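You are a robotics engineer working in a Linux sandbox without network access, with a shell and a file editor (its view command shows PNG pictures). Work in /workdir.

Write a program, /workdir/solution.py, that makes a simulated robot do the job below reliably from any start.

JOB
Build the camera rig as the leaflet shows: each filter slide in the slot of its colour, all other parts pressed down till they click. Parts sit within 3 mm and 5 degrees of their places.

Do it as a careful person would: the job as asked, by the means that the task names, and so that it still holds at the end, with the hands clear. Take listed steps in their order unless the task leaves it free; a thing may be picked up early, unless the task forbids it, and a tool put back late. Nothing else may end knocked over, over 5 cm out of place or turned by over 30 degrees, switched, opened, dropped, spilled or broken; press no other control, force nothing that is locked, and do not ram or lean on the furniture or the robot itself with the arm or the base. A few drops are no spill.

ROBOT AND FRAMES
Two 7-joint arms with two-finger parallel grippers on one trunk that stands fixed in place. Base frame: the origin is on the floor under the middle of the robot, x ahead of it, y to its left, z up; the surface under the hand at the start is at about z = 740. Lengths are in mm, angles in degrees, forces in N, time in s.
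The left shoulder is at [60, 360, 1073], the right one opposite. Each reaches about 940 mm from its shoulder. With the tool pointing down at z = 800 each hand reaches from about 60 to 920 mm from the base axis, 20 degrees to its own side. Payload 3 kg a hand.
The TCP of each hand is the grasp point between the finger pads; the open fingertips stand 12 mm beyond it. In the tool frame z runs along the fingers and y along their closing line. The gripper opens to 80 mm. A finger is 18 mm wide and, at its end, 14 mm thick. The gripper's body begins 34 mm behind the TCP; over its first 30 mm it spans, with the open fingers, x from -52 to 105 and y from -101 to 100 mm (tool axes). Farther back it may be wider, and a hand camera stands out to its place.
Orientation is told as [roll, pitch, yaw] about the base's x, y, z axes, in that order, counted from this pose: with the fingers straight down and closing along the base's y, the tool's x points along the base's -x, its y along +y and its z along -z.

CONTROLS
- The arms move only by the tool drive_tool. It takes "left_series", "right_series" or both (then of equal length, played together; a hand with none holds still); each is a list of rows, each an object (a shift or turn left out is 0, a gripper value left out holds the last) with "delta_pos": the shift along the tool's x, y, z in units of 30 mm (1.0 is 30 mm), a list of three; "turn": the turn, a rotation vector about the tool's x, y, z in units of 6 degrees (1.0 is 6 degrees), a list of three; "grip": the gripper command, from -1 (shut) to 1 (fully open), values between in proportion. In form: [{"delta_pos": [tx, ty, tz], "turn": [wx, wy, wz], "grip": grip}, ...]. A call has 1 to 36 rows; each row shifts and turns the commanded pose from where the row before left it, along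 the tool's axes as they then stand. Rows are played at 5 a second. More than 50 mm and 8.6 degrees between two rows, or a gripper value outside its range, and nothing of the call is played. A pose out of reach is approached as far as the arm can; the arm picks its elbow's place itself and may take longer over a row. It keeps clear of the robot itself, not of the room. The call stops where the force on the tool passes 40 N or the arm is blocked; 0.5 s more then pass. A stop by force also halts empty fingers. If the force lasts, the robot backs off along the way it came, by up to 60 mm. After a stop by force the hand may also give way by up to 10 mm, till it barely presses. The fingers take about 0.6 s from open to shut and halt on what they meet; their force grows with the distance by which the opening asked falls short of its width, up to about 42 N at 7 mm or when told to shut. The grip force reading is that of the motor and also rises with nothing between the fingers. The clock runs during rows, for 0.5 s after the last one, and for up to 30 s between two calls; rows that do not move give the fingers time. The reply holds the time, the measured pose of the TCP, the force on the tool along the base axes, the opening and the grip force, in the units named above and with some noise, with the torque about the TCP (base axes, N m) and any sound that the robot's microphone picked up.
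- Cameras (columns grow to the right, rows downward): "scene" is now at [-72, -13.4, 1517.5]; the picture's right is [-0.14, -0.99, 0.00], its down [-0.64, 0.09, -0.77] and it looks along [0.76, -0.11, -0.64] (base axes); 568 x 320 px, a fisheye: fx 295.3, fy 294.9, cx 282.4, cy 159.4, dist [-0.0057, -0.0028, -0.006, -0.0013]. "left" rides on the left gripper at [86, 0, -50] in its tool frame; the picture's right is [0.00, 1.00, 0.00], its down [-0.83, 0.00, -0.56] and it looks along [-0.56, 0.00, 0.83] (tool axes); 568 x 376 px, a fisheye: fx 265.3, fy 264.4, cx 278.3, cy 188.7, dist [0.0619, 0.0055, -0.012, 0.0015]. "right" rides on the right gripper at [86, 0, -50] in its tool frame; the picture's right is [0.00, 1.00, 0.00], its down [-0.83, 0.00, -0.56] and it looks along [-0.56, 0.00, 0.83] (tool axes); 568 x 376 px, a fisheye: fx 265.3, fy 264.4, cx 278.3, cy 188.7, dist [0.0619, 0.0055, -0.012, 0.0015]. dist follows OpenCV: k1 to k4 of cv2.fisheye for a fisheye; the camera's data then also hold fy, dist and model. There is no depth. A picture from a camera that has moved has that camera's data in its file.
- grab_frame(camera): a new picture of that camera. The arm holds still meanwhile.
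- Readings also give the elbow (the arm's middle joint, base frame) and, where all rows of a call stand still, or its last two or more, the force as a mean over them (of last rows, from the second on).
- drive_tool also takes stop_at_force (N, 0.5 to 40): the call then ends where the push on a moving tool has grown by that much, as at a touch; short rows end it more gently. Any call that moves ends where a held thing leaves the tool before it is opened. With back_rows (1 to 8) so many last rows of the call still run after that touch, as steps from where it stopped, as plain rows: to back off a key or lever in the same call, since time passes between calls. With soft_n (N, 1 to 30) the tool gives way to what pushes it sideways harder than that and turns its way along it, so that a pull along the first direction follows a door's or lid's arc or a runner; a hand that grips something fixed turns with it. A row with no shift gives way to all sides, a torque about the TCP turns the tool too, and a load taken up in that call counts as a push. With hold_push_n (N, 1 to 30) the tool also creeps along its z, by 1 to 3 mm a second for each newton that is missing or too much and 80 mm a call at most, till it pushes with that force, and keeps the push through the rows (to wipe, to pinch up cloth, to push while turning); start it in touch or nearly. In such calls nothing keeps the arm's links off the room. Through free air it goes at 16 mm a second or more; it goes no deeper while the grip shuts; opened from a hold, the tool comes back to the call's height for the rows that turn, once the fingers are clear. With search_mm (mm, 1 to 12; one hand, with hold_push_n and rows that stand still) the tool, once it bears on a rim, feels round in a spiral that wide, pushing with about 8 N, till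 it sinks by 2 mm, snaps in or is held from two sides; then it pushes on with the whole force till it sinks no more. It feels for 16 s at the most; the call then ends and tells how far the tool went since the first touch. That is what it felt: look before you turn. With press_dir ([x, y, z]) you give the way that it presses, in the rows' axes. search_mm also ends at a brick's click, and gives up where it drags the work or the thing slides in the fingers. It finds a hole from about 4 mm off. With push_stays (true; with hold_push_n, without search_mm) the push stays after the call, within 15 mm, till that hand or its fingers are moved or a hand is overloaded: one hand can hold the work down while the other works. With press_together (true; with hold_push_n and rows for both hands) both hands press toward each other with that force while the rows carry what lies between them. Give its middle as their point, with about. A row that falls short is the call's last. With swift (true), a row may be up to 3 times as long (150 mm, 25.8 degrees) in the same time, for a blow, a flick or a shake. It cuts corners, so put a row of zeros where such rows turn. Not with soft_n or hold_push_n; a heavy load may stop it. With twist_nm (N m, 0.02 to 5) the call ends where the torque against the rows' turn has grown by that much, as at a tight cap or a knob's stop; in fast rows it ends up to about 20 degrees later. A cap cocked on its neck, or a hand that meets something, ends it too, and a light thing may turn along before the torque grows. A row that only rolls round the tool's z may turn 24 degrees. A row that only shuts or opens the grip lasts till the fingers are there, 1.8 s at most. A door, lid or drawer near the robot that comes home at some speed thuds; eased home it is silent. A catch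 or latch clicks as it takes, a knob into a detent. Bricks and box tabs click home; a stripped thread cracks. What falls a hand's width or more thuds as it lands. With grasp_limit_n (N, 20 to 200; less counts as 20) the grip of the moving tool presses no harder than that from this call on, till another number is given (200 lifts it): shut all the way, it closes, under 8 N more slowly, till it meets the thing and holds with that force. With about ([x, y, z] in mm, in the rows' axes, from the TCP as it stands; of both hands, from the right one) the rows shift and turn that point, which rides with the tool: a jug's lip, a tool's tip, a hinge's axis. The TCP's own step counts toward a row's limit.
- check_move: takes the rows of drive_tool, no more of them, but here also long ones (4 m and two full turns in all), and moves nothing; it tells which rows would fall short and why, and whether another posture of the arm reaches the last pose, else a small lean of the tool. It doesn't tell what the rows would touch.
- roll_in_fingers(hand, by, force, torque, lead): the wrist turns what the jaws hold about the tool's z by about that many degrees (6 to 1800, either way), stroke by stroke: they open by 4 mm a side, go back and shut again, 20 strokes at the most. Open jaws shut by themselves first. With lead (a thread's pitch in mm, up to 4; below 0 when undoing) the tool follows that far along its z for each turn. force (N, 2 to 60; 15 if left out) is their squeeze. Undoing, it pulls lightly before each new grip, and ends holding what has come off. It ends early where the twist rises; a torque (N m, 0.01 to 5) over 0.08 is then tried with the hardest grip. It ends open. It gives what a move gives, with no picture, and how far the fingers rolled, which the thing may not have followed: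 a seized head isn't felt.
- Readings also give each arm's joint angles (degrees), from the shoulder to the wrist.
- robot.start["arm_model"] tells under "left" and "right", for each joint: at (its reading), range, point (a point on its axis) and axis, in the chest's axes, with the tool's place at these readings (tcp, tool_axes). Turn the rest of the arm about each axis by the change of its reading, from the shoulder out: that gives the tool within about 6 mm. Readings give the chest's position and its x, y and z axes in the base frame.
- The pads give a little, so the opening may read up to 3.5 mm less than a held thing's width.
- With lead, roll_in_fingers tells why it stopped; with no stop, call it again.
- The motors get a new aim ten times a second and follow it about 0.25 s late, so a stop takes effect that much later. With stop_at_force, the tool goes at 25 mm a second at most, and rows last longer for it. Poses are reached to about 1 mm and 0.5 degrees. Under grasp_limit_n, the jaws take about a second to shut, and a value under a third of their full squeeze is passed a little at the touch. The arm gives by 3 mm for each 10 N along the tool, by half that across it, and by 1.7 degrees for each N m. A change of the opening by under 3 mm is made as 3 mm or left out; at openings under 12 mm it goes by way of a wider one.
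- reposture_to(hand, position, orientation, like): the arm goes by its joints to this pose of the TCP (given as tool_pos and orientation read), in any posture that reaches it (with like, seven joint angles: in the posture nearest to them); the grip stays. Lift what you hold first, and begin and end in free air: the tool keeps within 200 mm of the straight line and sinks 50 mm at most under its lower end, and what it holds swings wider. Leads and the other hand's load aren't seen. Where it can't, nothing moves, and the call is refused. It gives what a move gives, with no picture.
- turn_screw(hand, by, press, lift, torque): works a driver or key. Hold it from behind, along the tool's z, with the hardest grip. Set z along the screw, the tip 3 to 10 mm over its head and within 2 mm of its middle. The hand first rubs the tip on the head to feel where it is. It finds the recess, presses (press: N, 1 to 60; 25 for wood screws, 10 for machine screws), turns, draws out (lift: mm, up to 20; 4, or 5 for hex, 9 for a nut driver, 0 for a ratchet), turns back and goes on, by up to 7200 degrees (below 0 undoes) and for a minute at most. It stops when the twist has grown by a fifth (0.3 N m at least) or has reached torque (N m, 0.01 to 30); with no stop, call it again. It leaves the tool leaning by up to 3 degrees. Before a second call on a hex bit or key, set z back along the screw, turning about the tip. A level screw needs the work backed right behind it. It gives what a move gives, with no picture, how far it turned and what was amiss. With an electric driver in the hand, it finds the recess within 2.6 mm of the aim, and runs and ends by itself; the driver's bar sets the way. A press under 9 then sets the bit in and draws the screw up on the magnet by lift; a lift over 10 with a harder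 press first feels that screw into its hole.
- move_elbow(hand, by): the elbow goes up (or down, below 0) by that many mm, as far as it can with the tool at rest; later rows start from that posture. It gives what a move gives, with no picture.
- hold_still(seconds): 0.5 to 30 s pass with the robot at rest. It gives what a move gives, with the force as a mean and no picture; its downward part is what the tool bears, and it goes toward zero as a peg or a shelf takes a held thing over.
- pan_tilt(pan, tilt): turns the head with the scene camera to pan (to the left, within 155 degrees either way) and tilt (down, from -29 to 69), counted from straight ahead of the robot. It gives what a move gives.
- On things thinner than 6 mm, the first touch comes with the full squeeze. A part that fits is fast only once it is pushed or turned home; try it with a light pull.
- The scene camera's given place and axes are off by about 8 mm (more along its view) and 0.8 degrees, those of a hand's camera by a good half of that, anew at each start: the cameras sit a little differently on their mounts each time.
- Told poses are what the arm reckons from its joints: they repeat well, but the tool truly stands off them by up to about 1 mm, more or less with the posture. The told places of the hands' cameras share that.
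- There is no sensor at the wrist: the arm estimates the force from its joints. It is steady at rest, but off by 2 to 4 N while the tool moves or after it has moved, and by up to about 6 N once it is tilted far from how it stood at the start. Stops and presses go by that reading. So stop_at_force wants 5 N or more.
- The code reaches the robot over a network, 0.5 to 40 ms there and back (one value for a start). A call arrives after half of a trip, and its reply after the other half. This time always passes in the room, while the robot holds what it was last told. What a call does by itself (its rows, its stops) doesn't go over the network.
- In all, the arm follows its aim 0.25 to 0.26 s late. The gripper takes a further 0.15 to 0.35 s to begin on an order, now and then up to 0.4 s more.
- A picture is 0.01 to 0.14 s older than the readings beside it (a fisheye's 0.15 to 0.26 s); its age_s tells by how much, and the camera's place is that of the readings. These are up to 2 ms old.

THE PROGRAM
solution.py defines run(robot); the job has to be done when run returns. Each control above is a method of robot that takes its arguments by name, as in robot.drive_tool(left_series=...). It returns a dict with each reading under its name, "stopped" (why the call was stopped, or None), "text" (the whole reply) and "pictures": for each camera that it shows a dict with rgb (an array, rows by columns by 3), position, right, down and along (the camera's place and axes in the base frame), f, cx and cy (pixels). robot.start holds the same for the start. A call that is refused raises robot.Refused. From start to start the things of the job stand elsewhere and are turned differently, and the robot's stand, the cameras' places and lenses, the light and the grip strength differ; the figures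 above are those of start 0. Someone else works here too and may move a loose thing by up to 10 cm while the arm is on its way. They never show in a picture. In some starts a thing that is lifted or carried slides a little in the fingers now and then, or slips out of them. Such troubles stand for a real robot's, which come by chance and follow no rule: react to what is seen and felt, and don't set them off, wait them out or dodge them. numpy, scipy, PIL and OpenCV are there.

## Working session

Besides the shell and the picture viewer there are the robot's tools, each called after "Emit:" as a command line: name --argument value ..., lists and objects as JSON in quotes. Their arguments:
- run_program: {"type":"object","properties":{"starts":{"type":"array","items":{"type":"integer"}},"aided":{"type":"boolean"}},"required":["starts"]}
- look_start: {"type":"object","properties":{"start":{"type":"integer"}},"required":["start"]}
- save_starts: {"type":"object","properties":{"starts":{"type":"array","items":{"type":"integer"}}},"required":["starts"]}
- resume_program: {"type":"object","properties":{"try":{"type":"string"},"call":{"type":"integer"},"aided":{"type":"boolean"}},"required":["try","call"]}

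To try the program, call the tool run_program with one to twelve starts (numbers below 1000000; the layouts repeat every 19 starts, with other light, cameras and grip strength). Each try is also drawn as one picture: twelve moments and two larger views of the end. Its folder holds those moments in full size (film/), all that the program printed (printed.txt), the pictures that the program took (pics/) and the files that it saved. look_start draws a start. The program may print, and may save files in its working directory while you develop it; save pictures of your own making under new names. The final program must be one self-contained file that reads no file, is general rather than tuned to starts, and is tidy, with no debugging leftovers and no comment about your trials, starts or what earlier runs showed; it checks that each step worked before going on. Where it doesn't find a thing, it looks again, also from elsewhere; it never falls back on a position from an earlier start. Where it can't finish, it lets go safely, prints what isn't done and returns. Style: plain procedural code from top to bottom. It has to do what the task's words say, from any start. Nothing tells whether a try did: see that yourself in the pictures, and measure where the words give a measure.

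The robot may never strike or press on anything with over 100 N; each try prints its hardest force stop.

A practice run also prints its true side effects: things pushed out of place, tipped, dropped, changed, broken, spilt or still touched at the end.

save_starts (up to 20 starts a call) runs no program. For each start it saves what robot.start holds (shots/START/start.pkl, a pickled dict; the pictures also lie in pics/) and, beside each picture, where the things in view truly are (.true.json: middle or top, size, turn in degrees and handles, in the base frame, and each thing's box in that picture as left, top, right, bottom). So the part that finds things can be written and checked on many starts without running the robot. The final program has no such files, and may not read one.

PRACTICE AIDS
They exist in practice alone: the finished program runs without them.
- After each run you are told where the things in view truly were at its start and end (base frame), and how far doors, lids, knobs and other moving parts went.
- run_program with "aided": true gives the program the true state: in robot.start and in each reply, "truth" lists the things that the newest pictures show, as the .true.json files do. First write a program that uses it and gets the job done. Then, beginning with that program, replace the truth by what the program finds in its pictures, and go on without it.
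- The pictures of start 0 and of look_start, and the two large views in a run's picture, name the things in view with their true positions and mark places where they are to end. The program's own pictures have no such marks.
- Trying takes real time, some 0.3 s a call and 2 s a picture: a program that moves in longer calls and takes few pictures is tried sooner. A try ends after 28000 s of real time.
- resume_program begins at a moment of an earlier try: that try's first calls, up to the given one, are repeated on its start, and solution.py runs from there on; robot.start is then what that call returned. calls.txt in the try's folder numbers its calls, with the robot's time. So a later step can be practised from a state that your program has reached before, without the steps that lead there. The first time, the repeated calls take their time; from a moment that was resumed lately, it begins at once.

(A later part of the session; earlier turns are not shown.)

```bash
cd /workdir; ls; wc -l src/*.py; md5sum solution.py final_027.py; diff -r src src_v27 | head -400
```

```text
__pycache__
dev
final_026.py
final_027.py
pics
runs
shots
solution.py
src
src_v14
src_v17
src_v18
src_v22
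src_v23
src_v24
src_v25
src_v27
start0
   95 src/a_head.py
  140 src/b_solids.py
  197 src/c_things.py
  284 src/d_arms.py
  241 src/e_vision.py
  277 src/f_finding.py
  245 src/g_planning.py
  368 src/h_actions.py
   98 src/i_run.py
 1945 total
ff48ea182e497d1e421afc1b04a629d9  solution.py
ff48ea182e497d1e421afc1b04a629d9  final_027.py
diff -r src/a_head.py src_v27/a_head.py
33,36d32
< class Missing(Setback):
<     """A thing was not found in a search of the whole table."""
< 
< 
diff -r src/c_things.py src_v27/c_things.py
159c159
<                   skids=0, grasps=None, slide=name.endswith("slide"), telling=np.ones(4, np.float32))
---
>                   grasps=None, slide=name.endswith("slide"), telling=np.ones(4, np.float32))
diff -r src/d_arms.py src_v27/d_arms.py
170,181d169
< def hazard(tools):
<     """How bad it would be if a part slipped out of a hand at these poses: high up, near the table's edge or far out.
< 
<     It may fall straight down or fly on along the fingers.
<     """
<     points = tools[..., :3, 3]
<     height, ahead = points[..., 2] - WORLD.table, points + 150 * tools[..., :3, 2]
<     near_edge = np.maximum(0.7 * height + 60 - np.minimum(inland(points), inland(ahead)), 0)
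<     far_out = np.maximum(np.linalg.norm(np.abs(points[..., :2]) - SHOULDERS["left"][:2], axis=-1) - 710, 0)
<     return (height / 220) ** 2 + (near_edge / 60) ** 2 + (far_out / 60) ** 2
< 
< 
183c171
<     """Postures through which an arm comes to the goal posture clear of everything, a load by the safest way."""
---
>     """Postures through which an arm and its load come to the goal posture clear of everything."""
186,193d173
<     share, ways = np.linspace(0, 1, 49), []
<     for trial in range(first_trial, 400):
<         detour = RANDOM.normal(size=7) * np.array([15, 15, 15, 20, 20, 20, 8]) * min(trial / 40, 2)
<         knots = [0, 1] if trial == 0 else [0, 0.5, 1] if trial % 2 else [0, 0.17, 0.83, 1]
<         corners = np.array([start + (goal - start) * knot + detour * (0 < knot < 1) for knot in knots])
<         corners[1:-1] = np.clip(corners[1:-1], LOWEST + 10, HIGHEST - 10)
<         ways.append(Record(corners=corners, length=np.abs(np.diff(corners, axis=0)).max(1).sum(),
<                            joints=np.stack([np.interp(share, knots, angles) for angles in corners.T], 1)))
198d177
<         ways.sort(key=lambda way: (way.length + 30) * (1 + hazard(links(hand, way.joints)[-1]).mean()))
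202,204c181,189
<         """Room from things and from the table."""
<         centres = np.concatenate([balls_of(hand, joints), carry(links(hand, joints)[-1], load)], -2)
<         return np.c_[arm_room(centres, radii, things, other_arm), (centres[..., 2] - radii).min(-1) - WORLD.table - 70]
---
>         """Room from things and from the table; and for a load, from where it would be lost if it fell."""
>         loaded = carry(links(hand, joints)[-1], load)
>         centres = np.concatenate([balls_of(hand, joints), loaded], -2)
>         columns = [arm_room(centres, radii, things, other_arm), (centres[..., 2] - radii).min(-1) - WORLD.table - 70]
>         if part:
>             middle = loaded.mean(1)
>             columns += [inland(middle) - 70, WORLD.table + 350 - middle[:, 2],
>                         770 - np.linalg.norm(middle[:, :2] - SHOULDERS[hand][:2], axis=1)]
>         return np.stack(columns, 1)
207,210c192,201
<     needed = np.minimum(np.minimum(at_start + 80 * share[:, None], at_goal + 80 * (1 - share[:, None])), 35)
<     for way in ways:
<         if (room(way.joints) >= needed).all():
<             return [joints for a, b in zip(way.corners, way.corners[1:])
---
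>     share = np.linspace(0, 1, 49)[:, None]
>     needed = np.minimum(np.minimum(at_start + 80 * share, at_goal + 80 * (1 - share)), 35)
>     for trial in range(first_trial, 400):
>         detour = RANDOM.normal(size=7) * np.array([15, 15, 15, 20, 20, 20, 8]) * min(trial / 40, 2)
>         knots = [0, 1] if trial == 0 else [0, 0.5, 1] if trial % 2 else [0, 0.17, 0.83, 1]
>         way = np.array([start + (goal - start) * knot + detour * (0 < knot < 1) for knot in knots])
>         way[1:-1] = np.clip(way[1:-1], LOWEST + 10, HIGHEST - 10)
>         waived = np.array([0, 0, 0.3, 0.6, 0.6])[:needed.shape[1]] * max(trial - 80, 0)
>         if (room(np.stack([np.interp(share[:, 0], knots, angles) for angles in way.T], 1)) >= needed - waived).all():
>             return [joints for a, b in zip(way, way[1:])
216c207
<     """One call to the robot; notes readings, clicks and where a held part is, and tells why it was stopped."""
---
>     """One call to the robot; notes readings, clicks and where held parts are, and tells why it was stopped."""
220d210
<     stopped = WORLD.state["stopped"]
221a212,215
>         if part and (width_of(hand) < 0.5 or "left the tool" in (WORLD.state["stopped"] or "")):
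>             WORLD.held[hand], part.last = None, lowered(part.model, part.frame)
>             part.frame, part.fallen = None, True
>             raise Setback(f"the {part.name} has left the fingers")
224,237c218
<             if width_of(hand) < 0.5 or "left the tool" in (stopped or ""):
<                 raise Setback(note_slip(hand, part))
<     return stopped
< 
< 
< def note_slip(hand, part):
<     """Feels whether a part that has slipped is gone or still caught in the fingers; notes and tells which."""
<     WORLD.state = WORLD.robot.hold_still(seconds=2)
<     if width_of(hand) > 0.5 and WORLD.state[hand + "_grasp_force"] > 10:
<         part.grasp.exact = False
<         return f"the {part.name} has slipped in the fingers"
<     WORLD.held[hand], part.last = None, lowered(part.model, part.frame)
<     part.frame, part.fallen = None, True
<     return f"the {part.name} has left the fingers"
---
>     return WORLD.state["stopped"]
diff -r src/f_finding.py src_v27/f_finding.py
74,75c74,75
<     """Notes the table's outline: the rectangle round the largest bright patch, out to the end of the arms' reach."""
<     WORLD.outline = np.array([[1, 0, -1005.0]])
---
>     """Notes the table's outline: the hull of the largest bright patch."""
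>     WORLD.outline = np.array([[1, 0, -1010.0]])
79,81c79
<     patch = np.float32(points[labels == np.bincount(labels[labels > 0]).argmax()][:, :2])
<     sides = ConvexHull(cv2.boxPoints(cv2.minAreaRect(patch))).equations
<     WORLD.outline = np.vstack([WORLD.outline, sides[sides[:, 0] < 0.7]])
---
>     WORLD.outline = ConvexHull(points[labels == np.bincount(labels[labels > 0]).argmax()][:, :2]).equations
196,198c194
<     """Views of a point from about these bearings, counted from the shoulder's; failing that, from farther round."""
<     choices = [*itertools.product((0, 60, 140), (1, 0.7, 0.4), (58, 70, 46)),
<                *itertools.product((0, 60), (1.6, 2.2), (70, 58))]
---
>     """Views of a point from about these bearings, counted from the shoulder's."""
200c196,197
<                               for farther, share, dip in choices]) for bearing in bearings]
---
>                               for farther in (0, 60, 140) for share in (1, 0.7, 0.4) for dip in (58, 70, 46)])
>              for bearing in bearings]
209,210c206
<         for x, y, bearing, dip in ((520, 400, 0, 80), (820, 330, 0, 72), (800, 40, -30, 70), (500, 100, -80, 76),
<                                    (420, 400, -70, 82)):
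---
>         for x, y, bearing, dip in ((520, 400, 0, 80), (820, 330, 0, 72), (800, 40, -30, 70), (500, 100, -80, 76)):
diff -r src/g_planning.py src_v27/g_planning.py
88c88
<     return [Record(tool=inverse(part.frame) @ tool, width=0, openings=[0], exact=False, cost=1 + 4 * part.skids)
---
>     return [Record(tool=inverse(part.frame) @ tool, width=0, openings=[0], exact=False, cost=1)
175d174
<             risk = hazard(frame @ np.array([give.grasp.tool, take.grasp.tool])).max()
177c176
<                                 cost=ways[0].cost + ways[1].cost + risk))
---
>                                 cost=ways[0].cost + ways[1].cost + height / 150))
193c192
<             cost += max(meeting.cost - 2.5, 0) if meeting else np.inf
---
>             cost += max(meeting.cost - 3, 0) if meeting else np.inf
diff -r src/h_actions.py src_v27/h_actions.py
45c45
<     raise Missing(f"the {thing.name} is not to be seen")
---
>     raise Setback(f"the {thing.name} is not to be seen")
196,220c196,213
< def draw_in_pinch(part, hold):
<     """Draws a part over the table between the fingers."""
<     hand = hold.hand
<     close_in(part, hold)
<     start = tool_of(hand)
<     drive(hand, pose(hold.pull / 10 + 5 * Z) @ start, pace=3)
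<     drive(hand, pose(hold.pull + 5 * Z) @ start, pace=5, pause=1)
<     drive(hand, pose(hold.pull) @ start, pace=3)
<     let_go(hand, hold.opening)
< 
< 
< def draw_under_fingertips(part, hold):
<     """Draws a part over the table under the shut fingertips, and stops if they skid off it."""
<     hand, tool = hold.hand, part.frame @ hold.grasp.tool
<     drive(hand, raised(tool, 9), pace=8, pause=1)
<     touch_down(hand, 14)
<     level = tool_of(hand)[2, 3]
<     for step in (hold.pull * 0.3, hold.pull * 0.7):
<         drive(hand, pose(step) @ tool_of(hand), pace=5, hold_push_n=7, push_stays=True,
<               press_dir=(-Z @ tool[:3, :3]).tolist())
<         if tool_of(hand)[2, 3] < level - 5:
<             part.skids += 1
<             break
<         part.frame = pose(step) @ part.frame
<     drive(hand, raised(tool_of(hand), 60), pace=10)
---
> def draw_near(part, hold):
>     """Draws a part over the table, in a pinch or under the shut fingertips."""
>     hand, part.misses = hold.hand, 0
>     come_to(hold)
>     if hold.opening:
>         close_in(part, hold)
>         start = tool_of(hand)
>         drive(hand, pose(hold.pull / 10 + 5 * Z) @ start, pace=3)
>         drive(hand, pose(hold.pull + 5 * Z) @ start, pace=5, pause=1)
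>         drive(hand, pose(hold.pull) @ start, pace=3)
>         let_go(hand, hold.opening)
>     else:
>         tool = part.frame @ hold.grasp.tool
>         drive(hand, raised(tool, 9), pace=8, pause=1)
>         touch_down(hand, 14)
>         drive(hand, pose(hold.pull) @ tool_of(hand), pace=5, hold_push_n=7, press_dir=(-Z @ tool[:3, :3]).tolist())
>         drive(hand, raised(tool_of(hand), 60), pace=10)
>         part.frame = pose(hold.pull) @ part.frame
235,238c228
<         part.misses = 0
<         come_to(hauls[0])
<         draw = draw_in_pinch if hauls[0].opening else draw_under_fingertips
<         draw(part, hauls[0])
---
>         draw_near(part, hauls[0])
diff -r src/i_run.py src_v27/i_run.py
48,53c48,51
<     """Repeats a step till the part's state is as wanted; tells whether it came to that.
< 
<     A search of the whole table that finds nothing counts as ten tries.
<     """
<     while tries > 0 and not done(part):
<         tries -= 1
---
>     """Repeats a step till the part's state is as wanted; tells whether it came to that."""
>     for _ in range(tries):
>         if done(part):
>             return True
57,58c55
<             print(f"Setback: {setback}.")
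<             tries -= 9 * isinstance(setback, Missing)
---
>             print(f"{setback}; trying again")
```

```bash
cd /workdir; cat src/a_head.py src/b_solids.py src/c_things.py
```

```text
"""Builds the camera rig of the leaflet with two arms.

Every thing is a small solid model that is found in the hand cameras' pictures and fitted to
their edges. A part is picked up, passed to the other hand where it has to be turned, measured
in the fingers, set into its socket and pressed home. Lengths are in mm, angles in degrees.
"""
import functools
import itertools
from types import SimpleNamespace as Record

import cv2
import numpy as np
from numpy.lib.stride_tricks import sliding_window_view
from scipy.linalg import block_diag
from scipy.spatial import ConvexHull, cKDTree
from scipy.spatial.transform import Rotation

X, Y, Z = np.eye(3)
HANDS = ("left", "right")
OTHER = {"left": "right", "right": "left"}
RANDOM = np.random.default_rng(0)
WORLD = Record()


class Setback(Exception):
    """A step did not work; the hands are clear and the step may be tried again."""


class NoWay(Setback):
    """An arm cannot get to a posture."""


class Missing(Setback):
    """A thing was not found in a search of the whole table."""


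def altered(record, **changes):
    return Record(**{**vars(record), **changes})


# ---------------------------------------------------------------- poses

def unit(v):
    v = np.asarray(v, float)
    return v / np.maximum(np.linalg.norm(v, axis=-1, keepdims=True), 1e-9)


def turn(vector):
    """Rotation matrix of a rotation vector."""
    return Rotation.from_rotvec(vector, degrees=True).as_matrix()


def turn_of(rotation):
    return Rotation.from_matrix(rotation).as_rotvec(degrees=True)


def pose(position=(0, 0, 0), rotation=np.eye(3)):
    position, rotation = np.asarray(position, float), np.asarray(rotation, float)
    out = np.zeros(np.broadcast_shapes(position.shape[:-1], rotation.shape[:-2]) + (4, 4))
    out[..., :3, :3], out[..., :3, 3], out[..., 3, 3] = rotation, position, 1
    return out


def inverse(frame):
    return np.linalg.inv(frame)


def carry(frame, points):
    """Points given in a frame, told in that frame's parent."""
    moved = points @ np.swapaxes(frame[..., :3, :3], -1, -2)
    return moved + (frame[:3, 3] if frame.ndim == 2 else frame[..., None, :3, 3])


def raised(frame, height):
    return pose(Z * height) @ frame


def backed(tool, distance):
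    """A tool's pose drawn back along its fingers."""
    return tool @ pose(-Z * distance)


def nudge(frame, step, pivot):
    """The frame shifted by step[:3] and turned by step[3:] about the pivot."""
    return pose(pivot + step[:3], turn(step[3:])) @ pose(-pivot) @ frame


def middle_of(thing):
    return carry(thing.frame, thing.model.middle)


def apart(a, b, point=np.zeros(3)):
    """Distance at a point and angle between two poses of one thing."""
    return (np.linalg.norm(carry(a, point) - carry(b, point)),
            np.linalg.norm(turn_of(a[:3, :3].T @ b[:3, :3])))


# ---------------------------------------------------------------- solid models

# Colours of upturned faces, relative to the table's.
BLACK, GREY, LIGHT_GREY = (.22, .22, .23), (.4, .41, .45), (.53, .56, .6)
SILVER, PAPER, WOOD = (1.05, 1.07, 1.1), (1.0, 1.0, 1.0), (.66, .45, .32)
RED, GREEN, ORANGE, BLUE, NAVY = (.9, .26, .25), (.35, .85, .45), (1.2, .68, .32), (.4, .65, 1.2), (.18, .24, .36)


def loft(near, far, colour, radius=0.0):
    """The convex solid between two polygons, its edges rounded by the radius."""
    near, far, n = np.array(near, float), np.array(far, float), len(near)
    corners = np.vstack([near, far])
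    normals = np.vstack([np.cross(np.roll(near, -1, 0) - near, far - near),
                         np.cross(near[1] - near[0], near[2] - near[1]),
                         np.cross(far[1] - far[0], far[2] - far[1])])
    anchors = np.vstack([near, near[:1], far[:1]])
    normals = unit(normals) * np.sign(((anchors - corners.mean(0)) * normals).sum(1))[:, None]
    edges = []
    for i in range(n):
        j = (i + 1) % n
        edges += [(i, j, i, n), (n + i, n + j, i, n + 1), (j, n + j, i, j)]
    return Record(corners=corners, normals=normals, offsets=(normals * anchors).sum(1),
                  edges=edges, colour=colour, radius=radius)


def box(x0, x1, half, z0, z1, colour, radius=0.0, y=0.0):
    """A box that reaches by half to either side of y."""
    outline = [(x0, y - half), (x1, y - half), (x1, y + half), (x0, y + half)]
    return [loft([(*p, z0) for p in outline], [(*p, z1) for p in outline], colour, radius)]


def rim(x0, x1, half, z0, z1, wall, colour):
    """Four walls round a pocket."""
    return (box(x0, x0 + wall, half, z0, z1, colour) + box(x1 - wall, x1, half, z0, z1, colour)
            + box(x0 + wall, x1 - wall, wall / 2, z0, z1, colour, y=half - wall / 2)
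            + box(x0 + wall, x1 - wall, wall / 2, z0, z1, colour, y=wall / 2 - half))


def window(x0, x1, half, z0, z1, side, low, high, colour):
    """An upright frame with bars of these widths."""
    return (box(x0, x1, half, z0, z0 + low, colour) + box(x0, x1, half, z1 - high, z1, colour)
            + box(x0, x1, side / 2, z0 + low, z1 - high, colour, y=half - side / 2)
            + box(x0, x1, side / 2, z0 + low, z1 - high, colour, y=side / 2 - half))


def rod(axis, start, end, middle, size, colour, sides=12, radius=0.0):
    """A round bar along an axis; middle holds its two other coordinates."""
    angles = np.arange(sides) * 2 * np.pi / sides
    ring = middle + size * 2 / (1 + np.cos(np.pi / sides)) * np.c_[np.cos(angles), np.sin(angles)]
    return [loft(np.insert(ring, axis, start, 1), np.insert(ring, axis, end, 1), colour, radius)]


def hood(x0, x1, back, front, wall, colour):
    """Four flaring walls between two rectangles, each given as (half, bottom, top)."""
    def outline(x, half, z0, z1, inset):
        half, z0, z1 = half - inset, z0 + inset, z1 - inset
        return np.array([(x, -half, z0), (x, half, z0), (x, half, z1), (x, -half, z1)])

    ends = [(outline(x, *size, 0), outline(x, *size, wall)) for x, size in ((x0, back), (x1, front))]
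    return [loft(*[[out[i - 1], out[i], inn[i], inn[i - 1]] for out, inn in ends], colour)
            for i in range(4)]


def placed(solids, frame):
    """The solids moved to a pose."""
    return [loft(*np.split(carry(frame, s.corners), 2), s.colour, s.radius) for s in solids]


def gap(model, points):
    """Distance (a lower bound, negative inside) from points to each solid of a model."""
    return np.maximum.reduceat(points @ model.normals.T - model.offsets, model.first, axis=-1)


def model_of(solids, spacing=3.0):
    """The solids' planes, with sample points along their edges and over their skin."""
    counts = [len(s.normals) for s in solids]
    corners = np.vstack([s.corners for s in solids])
    middle = (corners.min(0) + corners.max(0)) / 2
    model = Record(
        solids=solids, corners=corners, middle=middle, size=np.linalg.norm(corners - middle, axis=1).max(),
        normals=np.vstack([s.normals for s in solids]), offsets=np.hstack([s.offsets for s in solids]),
        first=np.cumsum([0] + counts[:-1]), colours=np.repeat([s.colour for s in solids], counts, axis=0))
    rows, skin = [], []
    for index, solid in enumerate(solids):
        for i, j, one, two in solid.edges:
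            a, b = solid.corners[i], solid.corners[j]
            length = np.linalg.norm(b - a)
            free = length - 2 * min(solid.radius + 0.5, length / 2)
            n = max(1, round(free / spacing))
            for share in 0.5 + (np.arange(n) - (n - 1) / 2) * free / n / length if length > 1 else ():
                rows.append([*(a + (b - a) * share), *(b - a) / length, *solid.normals[one],
                             *solid.normals[two], solid.radius, index])
        low, high = solid.corners.min(0), solid.corners.max(0)
        axes = [np.linspace(l, h, int((h - l) / spacing / 2.5) + 2) for l, h in zip(low, high)]
        grid = np.stack(np.meshgrid(*axes), -1).reshape(-1, 3)
        depth = (grid @ solid.normals.T - solid.offsets).max(1)
        points = np.vstack([solid.corners, grid[(depth < 0.01) & (depth > -spacing)],
                            *[row[:3] for row in rows if row[13] == index]])
        core = np.clip(points, low + solid.radius, high - solid.radius)
        skin.append(core + (points - core) / np.maximum(np.linalg.norm(points - core, axis=1, keepdims=True)
                                                        / (solid.radius + 1e-9), 1))
    rows = np.array(rows)
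    edge, model.along, model.sides = rows[:, :3], rows[:, 3:6], rows[:, 6:12].reshape(-1, 2, 3)
    model.radius, model.owner = rows[:, 12:13], rows[:, 13].astype(int)
    one, two = model.sides[:, 0], model.sides[:, 1]
    cosine = (one * two).sum(1, keepdims=True)
    model.core = edge - model.radius * (one + two) / (1 + cosine)
    probes = np.stack([edge + 0.05 * a - 0.3 * unit(b - cosine * a) for a, b in ((one, two), (two, one))], 1)
    model.buried = gap(model, probes).min(-1) < 0
    skin = np.vstack(skin)
    model.skin = skin[np.unique(np.round(skin / spacing / 1.5), axis=0, return_index=True)[1]]
    return model


def cast(model, frame, origin, rays, skip=None):
    """Depth and colour where rays first meet a placed model; skip names a solid for each ray."""
    depth, colour = np.full(len(rays), np.inf), np.zeros((len(rays), 3))
    origin, local = carry(inverse(frame), origin), rays @ frame[:3, :3]
    ahead = local @ (model.middle - origin)
    near = np.flatnonzero((np.sum((model.middle - origin) ** 2) - ahead ** 2 < model.size ** 2)
                          & (ahead > -model.size))
    if len(near):
        slope = (model.normals @ local[near].T + 1e-9).astype(np.float32)
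        reach = (model.offsets - model.normals @ origin).astype(np.float32)[:, None] / slope
        entries, exits = np.where(slope < 0, reach, -np.inf), np.where(slope < 0, np.inf, reach)
        entry = np.maximum.reduceat(entries, model.first)
        entry[(entry > np.minimum.reduceat(exits, model.first)) | (entry < 0)] = np.inf
        if skip is not None:
            entry[skip[near], np.arange(len(near))] = np.inf
        depth[near] = first = entry.min(0)
        own = np.arange(len(slope))[:, None] >= model.first[entry.argmin(0)]
        face = (own & (entries == first)).argmax(0)
        colour[near] = shade(model.colours[face], model.normals[face] @ frame[2, :3])
    return depth, colour


def shade(colours, upward):
    return colours * np.maximum(0.56 + 0.44 * upward[:, None], 0.4)


# ---------------------------------------------------------------- the things
# A part's frame has its origin under the middle of its foot and, once built in, the stand's axes.

def stand_solids():
    solids = (box(-150, 150, 58, 0, 14, GREY, 3) + box(-60, 40, 42, 14, 42, GREY, 2)
              + box(89, 133, 42, 15, 35, GREY, 1.5) + box(-127, -77, 42, 15, 35, GREY, 1.5)
              + rim(-54, 34, 26, 42, 48, 3.4, SILVER) + rim(90.5, 133.5, 34, 35, 41, 3.4, SILVER)
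              + rim(-124, -80, 30, 35, 49, 3.4, BLACK))
    for y in (-30, 30):
        solids += rod(0, -144, 147, (y, 25), 7.3, SILVER)
    for x in (-102, 112):
        solids += rod(1, -51, -42, (x, 25), 6.8, RED)
    return solids


def camera_solids():
    return (box(-40, 40, 22, 0, 7, SILVER) + box(-50, 40, 28, 7, 71, LIGHT_GREY, 4)
            + rim(-37, 27, 17.6, 71, 76.5, 3.4, SILVER) + rod(0, 40, 44, (0, 39), 25, SILVER, 20)
            + rod(0, 44, 54, (0, 39), 24.5, BLACK, 20) + rod(0, 54, 100, (0, 39), 26, BLACK, 20, 2)
            + box(-13, 30, 28.1, 28.6, 48.4, BLACK) + rod(1, -28.1, 28.1, (-30, 41), 6.3, RED))


def battery_solids():
    return (box(-18, 18, 26, 0, 2.5, BLACK) + box(-17.8, 17.8, 25.8, 2.5, 69.6, BLACK, 1)
            + box(-15.5, 15.5, 25.9, 56, 66, GREEN))


def matte_solids():
    solids = (box(-17.5, 17.5, 30, 0, 7, SILVER) + box(-18.5, 18.5, 46, 7, 12, BLACK)
              + hood(18.5, 36.4, (45.2, 12, 89), (58.2, 9, 89), 3, BLACK))
    for x0, x1 in ((-18.5, -14.5), (-4.7, 4.7), (14.5, 18.5)):
        solids += window(x0, x1, 46, 12, 89, 14, 5.5, 11, BLACK)
    for y in (-44, 44):
        solids += (box(-18.5, 18.5, 2, 12, 89, BLACK, y=y) + box(-16.2, -3, 2.2, 57, 89.2, ORANGE, y=y)
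                   + box(3, 16.2, 2.2, 57, 89.2, BLUE, y=y))
    return solids


def slide_solids(colour):
    glass = tuple(0.55 * np.array(colour) + 0.65)
    return (window(-3, 3, 40, 0, 71.3, 7.5, 7.5, 7.5, colour) + box(-0.8, 0.8, 32.5, 7.5, 63.8, glass)
            + box(-3, 3, 13.7, 71.3, 98, colour))


def handle_solids():
    return (box(-28, 28, 14, 0, 6, SILVER) + box(5, 25.5, 10, 6, 26, BLACK, 1)
            + box(4.2, 41.8, 16.8, 26, 44, BLACK, 1) + rim(4.2, 41.8, 16.8, 44, 49, 3, SILVER)
            + box(-52, 4.2, 11, 26, 43.4, WOOD, 5))


def monitor_solids():
    return (box(-15, 15, 13, 0, 6, SILVER) + box(-8, 8, 5.6, 6, 13, BLACK)
            + box(-46, 46, 8, 13, 71, BLACK, 3.5) + box(-42, 42, 0.1, 17, 67, NAVY, y=-8))


def holder_solids():
    return (box(-42, 42, 50, 0, 4.5, GREY) + rim(-31.3, -16.7, 44.5, 4.5, 21, 3.4, GREY)
            + rim(16.7, 31.3, 44.5, 4.5, 21, 3.4, GREY))


def leaflet_solids():
    """The two large dark pictures at the leaflet's foot, by which it is known."""
    prints = box(12, 189, 0.2, 18, 87, GREY) + box(-138, -56, 0.2, 25, 64, GREY)
    return placed(prints, pose([0, -100, 0], turn(-30 * X)))


def easel_solids():
    return [loft(*[[(x, -100, 0), (x, 100, 0), (x, 57, 270)] for x in (-212, 212)], PAPER)]


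def pinches(points, axis, width, toward, fan, firm=False, cost=0):
    """Places to pinch along an axis, coming from within fan of toward; firm ones serve to press home."""
    return [Record(point=point, axis=unit(axis), width=width, toward=unit(toward), fan=fan, firm=firm, cost=cost)
            for point in points]


def camera_pinches():
    found = (pinches([(x, 0, 58) for x in (-27, -15, 0, 15)], Y, 56, -Z, 45, True)
             + pinches([(-35, 0, 39)], Y, 56, X, 75) + pinches([(0, 0, 20)], Y, 56, Z, 45))
    for x, cost in ((56, 1.5), (66, 1.5), (86, 4)):
        found += pinches([(x, 0, 39)], Z, 52, -Y, 180, cost=cost) + pinches([(x, 0, 39)], Y, 52, -Z, 180, cost=cost)
    for side, (x, lean) in itertools.product((-1, 1), ((40, 0), (42.5, 0.27), (42.5, -0.27))):
        found += pinches([(x, 14 * side, 35.5)], Z, 71, (-lean, -side, 0), 0, cost=abs(lean))
    return found


def battery_pinches():
    return (pinches([(x, 0, 56) for x in (-5, 0, 5)], Y, 52, -Z, 60, True)
            + pinches([(0, 0, 56)], X, 36, -Z, 60, True)
            + pinches([(0, 0, 14), (0, 0, 35)], Y, 52, Z, 135)
            + pinches([(0, y, z) for y in (-12, 12) for z in (14, 56)], X, 36, Z, 180)
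            + pinches([(0, y, 34.8) for y in (-12, 12)], Z, 69.6, Y, 180, cost=2))


def matte_pinches():
    found = (pinches([(9, y, 88) for y in (-14, 0, 14)], X, 55, -Z, 30, True)
             + pinches([(35, y, 87.5) for y in (-30, 0, 30)], Z, 3, -X, 60)
             + pinches([(35, y, 10.7) for y in (-30, 0, 30)], (3, 0, 18), 3, (-18, 0, 3), 60)
             + pinches([(-10, 0, 83.5)], Z, 11, X, 45) + pinches([(-10, 0, 8.7)], Z, 17.5, X, 45))
    for side in (-1, 1):
        found += (pinches([(-10, 39 * side, 48)], Y, 14, X, 45)
                  + pinches([(35, 55.7 * side, z) for z in (35, 62)], (-13, 18 * side, 0), 2.5,
                            (-18, -13 * side, 0), 60))
    return found


def slide_pinches():
    return (pinches([(0, 0, 94)], Y, 27.4, -Z, 60, True) + pinches([(0, 0, 88)], Y, 27.4, Z, 120)
            + pinches([(0, -36, 12)], X, 6, Y, 45) + pinches([(0, 36, 12)], X, 6, -Y, 45))


def handle_pinches():
    return (pinches([(-12, 0, 37), (-18, 0, 37)], Y, 22, -Z, 45, True) + pinches([(18, 0, 38)], Y, 33.6, -Z, 45, True)
            + pinches([(-25, 0, 35), (-41, 0, 35)], Y, 22, Z, 180) + pinches([(26, 0, 36)], Y, 33.6, Z, 135)
            + pinches([(-41, y, 34.7) for y in (-2, 2)], Z, 17.4, Y, 180)
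            + pinches([(16, y, 24.5) for y in (-8, 8)], Z, 49, Y, 180) + pinches([(0, 0, 3)], X, 56, Z, 135, cost=1.5)
            + pinches([(23, 20.5, 52.7)], X, 37.6, -Y - Z, 15, cost=5)
            + pinches([(23, -20.5, 52.7)], X, 37.6, Y - Z, 15, cost=5))


def monitor_pinches():
    return (pinches([(x, 0, 58) for x in (-10, 0, 10)], Y, 16, -Z, 45, True)
            + pinches([(-33, 0, 42), (33, 0, 42)], Y, 16, Z, 180)
            + pinches([(x, y, 42) for x in (-34, 34) for y in (-5, 5)], Z, 58, Y, 180)
            + pinches([(0, 0, -1)], X, 30, Z, 135, cost=2))


def rests_of(model, heart, twin):
    """The poses, over a table's origin, in which a model can lie."""
    hull, found = ConvexHull(model.corners), []
    for down in hull.equations[:, :3]:
        height = model.corners @ down
        tilt = Rotation.align_vectors([-Z], [down])[0].as_matrix()
        feet = (model.corners[height > height.max() - 0.3] - heart) @ tilt.T
        margin = -ConvexHull(feet[:, :2], qhull_options="QJ").equations[:, 2].max()
        found.append((margin, down, pose([*-(tilt @ model.middle)[:2], height.max()], tilt)))
    rests, downs = [], []
    for margin, down, rest in sorted(found, key=lambda entry: -entry[0]):
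        if margin > 2.5 and all(down @ other < 0.97 for other in downs):
            rests.append(rest)
            downs += [down, down * [-1, -1, 1]] if twin else [down]
    return rests


def thing_of(name, solids, sites=(), seat=None, depth=0, twin=False, spacing=3.0, sure=1.25, yaws=(0, 360)):
    """A part has a seat on the stand, in a socket of this depth; a twin looks the same turned half round.

    It is looked for within these yaws, and a match that scores more than sure counts as the thing. Last is the pose
    in which it was last known; a fallen part has once left the fingers, an offered one has been taken to the rig.
    """
    model = model_of(solids, spacing)
    heart = np.average([s.corners.mean(0) for s in solids], axis=0,
                       weights=[ConvexHull(s.corners).volume for s in solids])
    return Record(name=name, model=model, heart=heart, sites=sites, seat=seat and pose(seat), depth=depth,
                  twin=twin, sure=sure, yaws=yaws, rests=rests_of(model, heart, twin) if seat else [pose()],
                  frame=None, last=None, fallen=False, offered=False, clicked=False, built=False, misses=0,
                  skids=0, grasps=None, slide=name.endswith("slide"), telling=np.ones(4, np.float32))


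def make_things():
    """The stand, the leaflet, the slides' holder, and the parts in the leaflet's order."""
    parts = [
        thing_of("camera", camera_solids(), camera_pinches(), (-10, 0, 43), 5),
        thing_of("battery", battery_solids(), battery_pinches(), (-102, 0, 35), 14, twin=True),
        thing_of("matte box", matte_solids(), matte_pinches(), (112.2, 0, 34.3), 6.5),
        thing_of("blue slide", slide_solids(BLUE), slide_pinches(), (121.7, 0, 47), 77, twin=True, sure=0.95),
        thing_of("orange slide", slide_solids(ORANGE), slide_pinches(), (102.7, 0, 47), 77, twin=True, sure=0.95),
        thing_of("handle", handle_solids(), handle_pinches(), (-15, 0, 114), 5.5),
        thing_of("monitor", monitor_solids(), monitor_pinches(), (8, 0, 158), 5)]
    for index, part in enumerate(parts):
        part.earlier = parts[:index]
        if part.slide:
            part.rests = [part.rests[0], pose([0, 0, 4.5])]
            part.telling = np.float32([0, 1, 0, 0] if "orange" in part.name else [0, 0, 1, 0])
    return (thing_of("stand", stand_solids(), spacing=4.0, sure=1.0),
            thing_of("leaflet", leaflet_solids(), sure=1.0, yaws=(-130, -50)),
            thing_of("holder", holder_solids(), twin=True, sure=1.05), parts)


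@functools.lru_cache(maxsize=None)
def gripper_of(opening, swept=True):
    """The gripper in the tool's frame; swept, it is a little fuller and covers the way that it retreats."""
    def outline(x, y0, y1, z):
        return [(-x, y0, z), (x, y0, z), (x, y1, z), (-x, y1, z)]

    solids, inner, back = [], opening / 2, -200 if swept else -86
    for side in (-1, 1):
        solids += box(-9, 9, 7, -7, 12, BLACK, y=side * (inner + 7))
        solids.append(loft(outline(9.5, side * inner, side * (inner + 17), -7),
                           outline(12, side * (inner if swept else inner + 10), side * (inner + 34), -34), SILVER))
    solids.append(loft(outline(21 + 3 * swept, -103, 103, -34), outline(31 + 3 * swept, -106, 106, -70), PAPER))
    solids += (box(-35, 35, 107, -170, -70, PAPER) + box(-58, -25, 20, back, -43, BLACK)
               + box(70, 118, 16, back, -42, BLACK) + box(25, 70, 10, back - 16, -68, BLACK)
               + box(-50, 50, 50, -230, -112, PAPER))
    return model_of(solids, 5.0)
```

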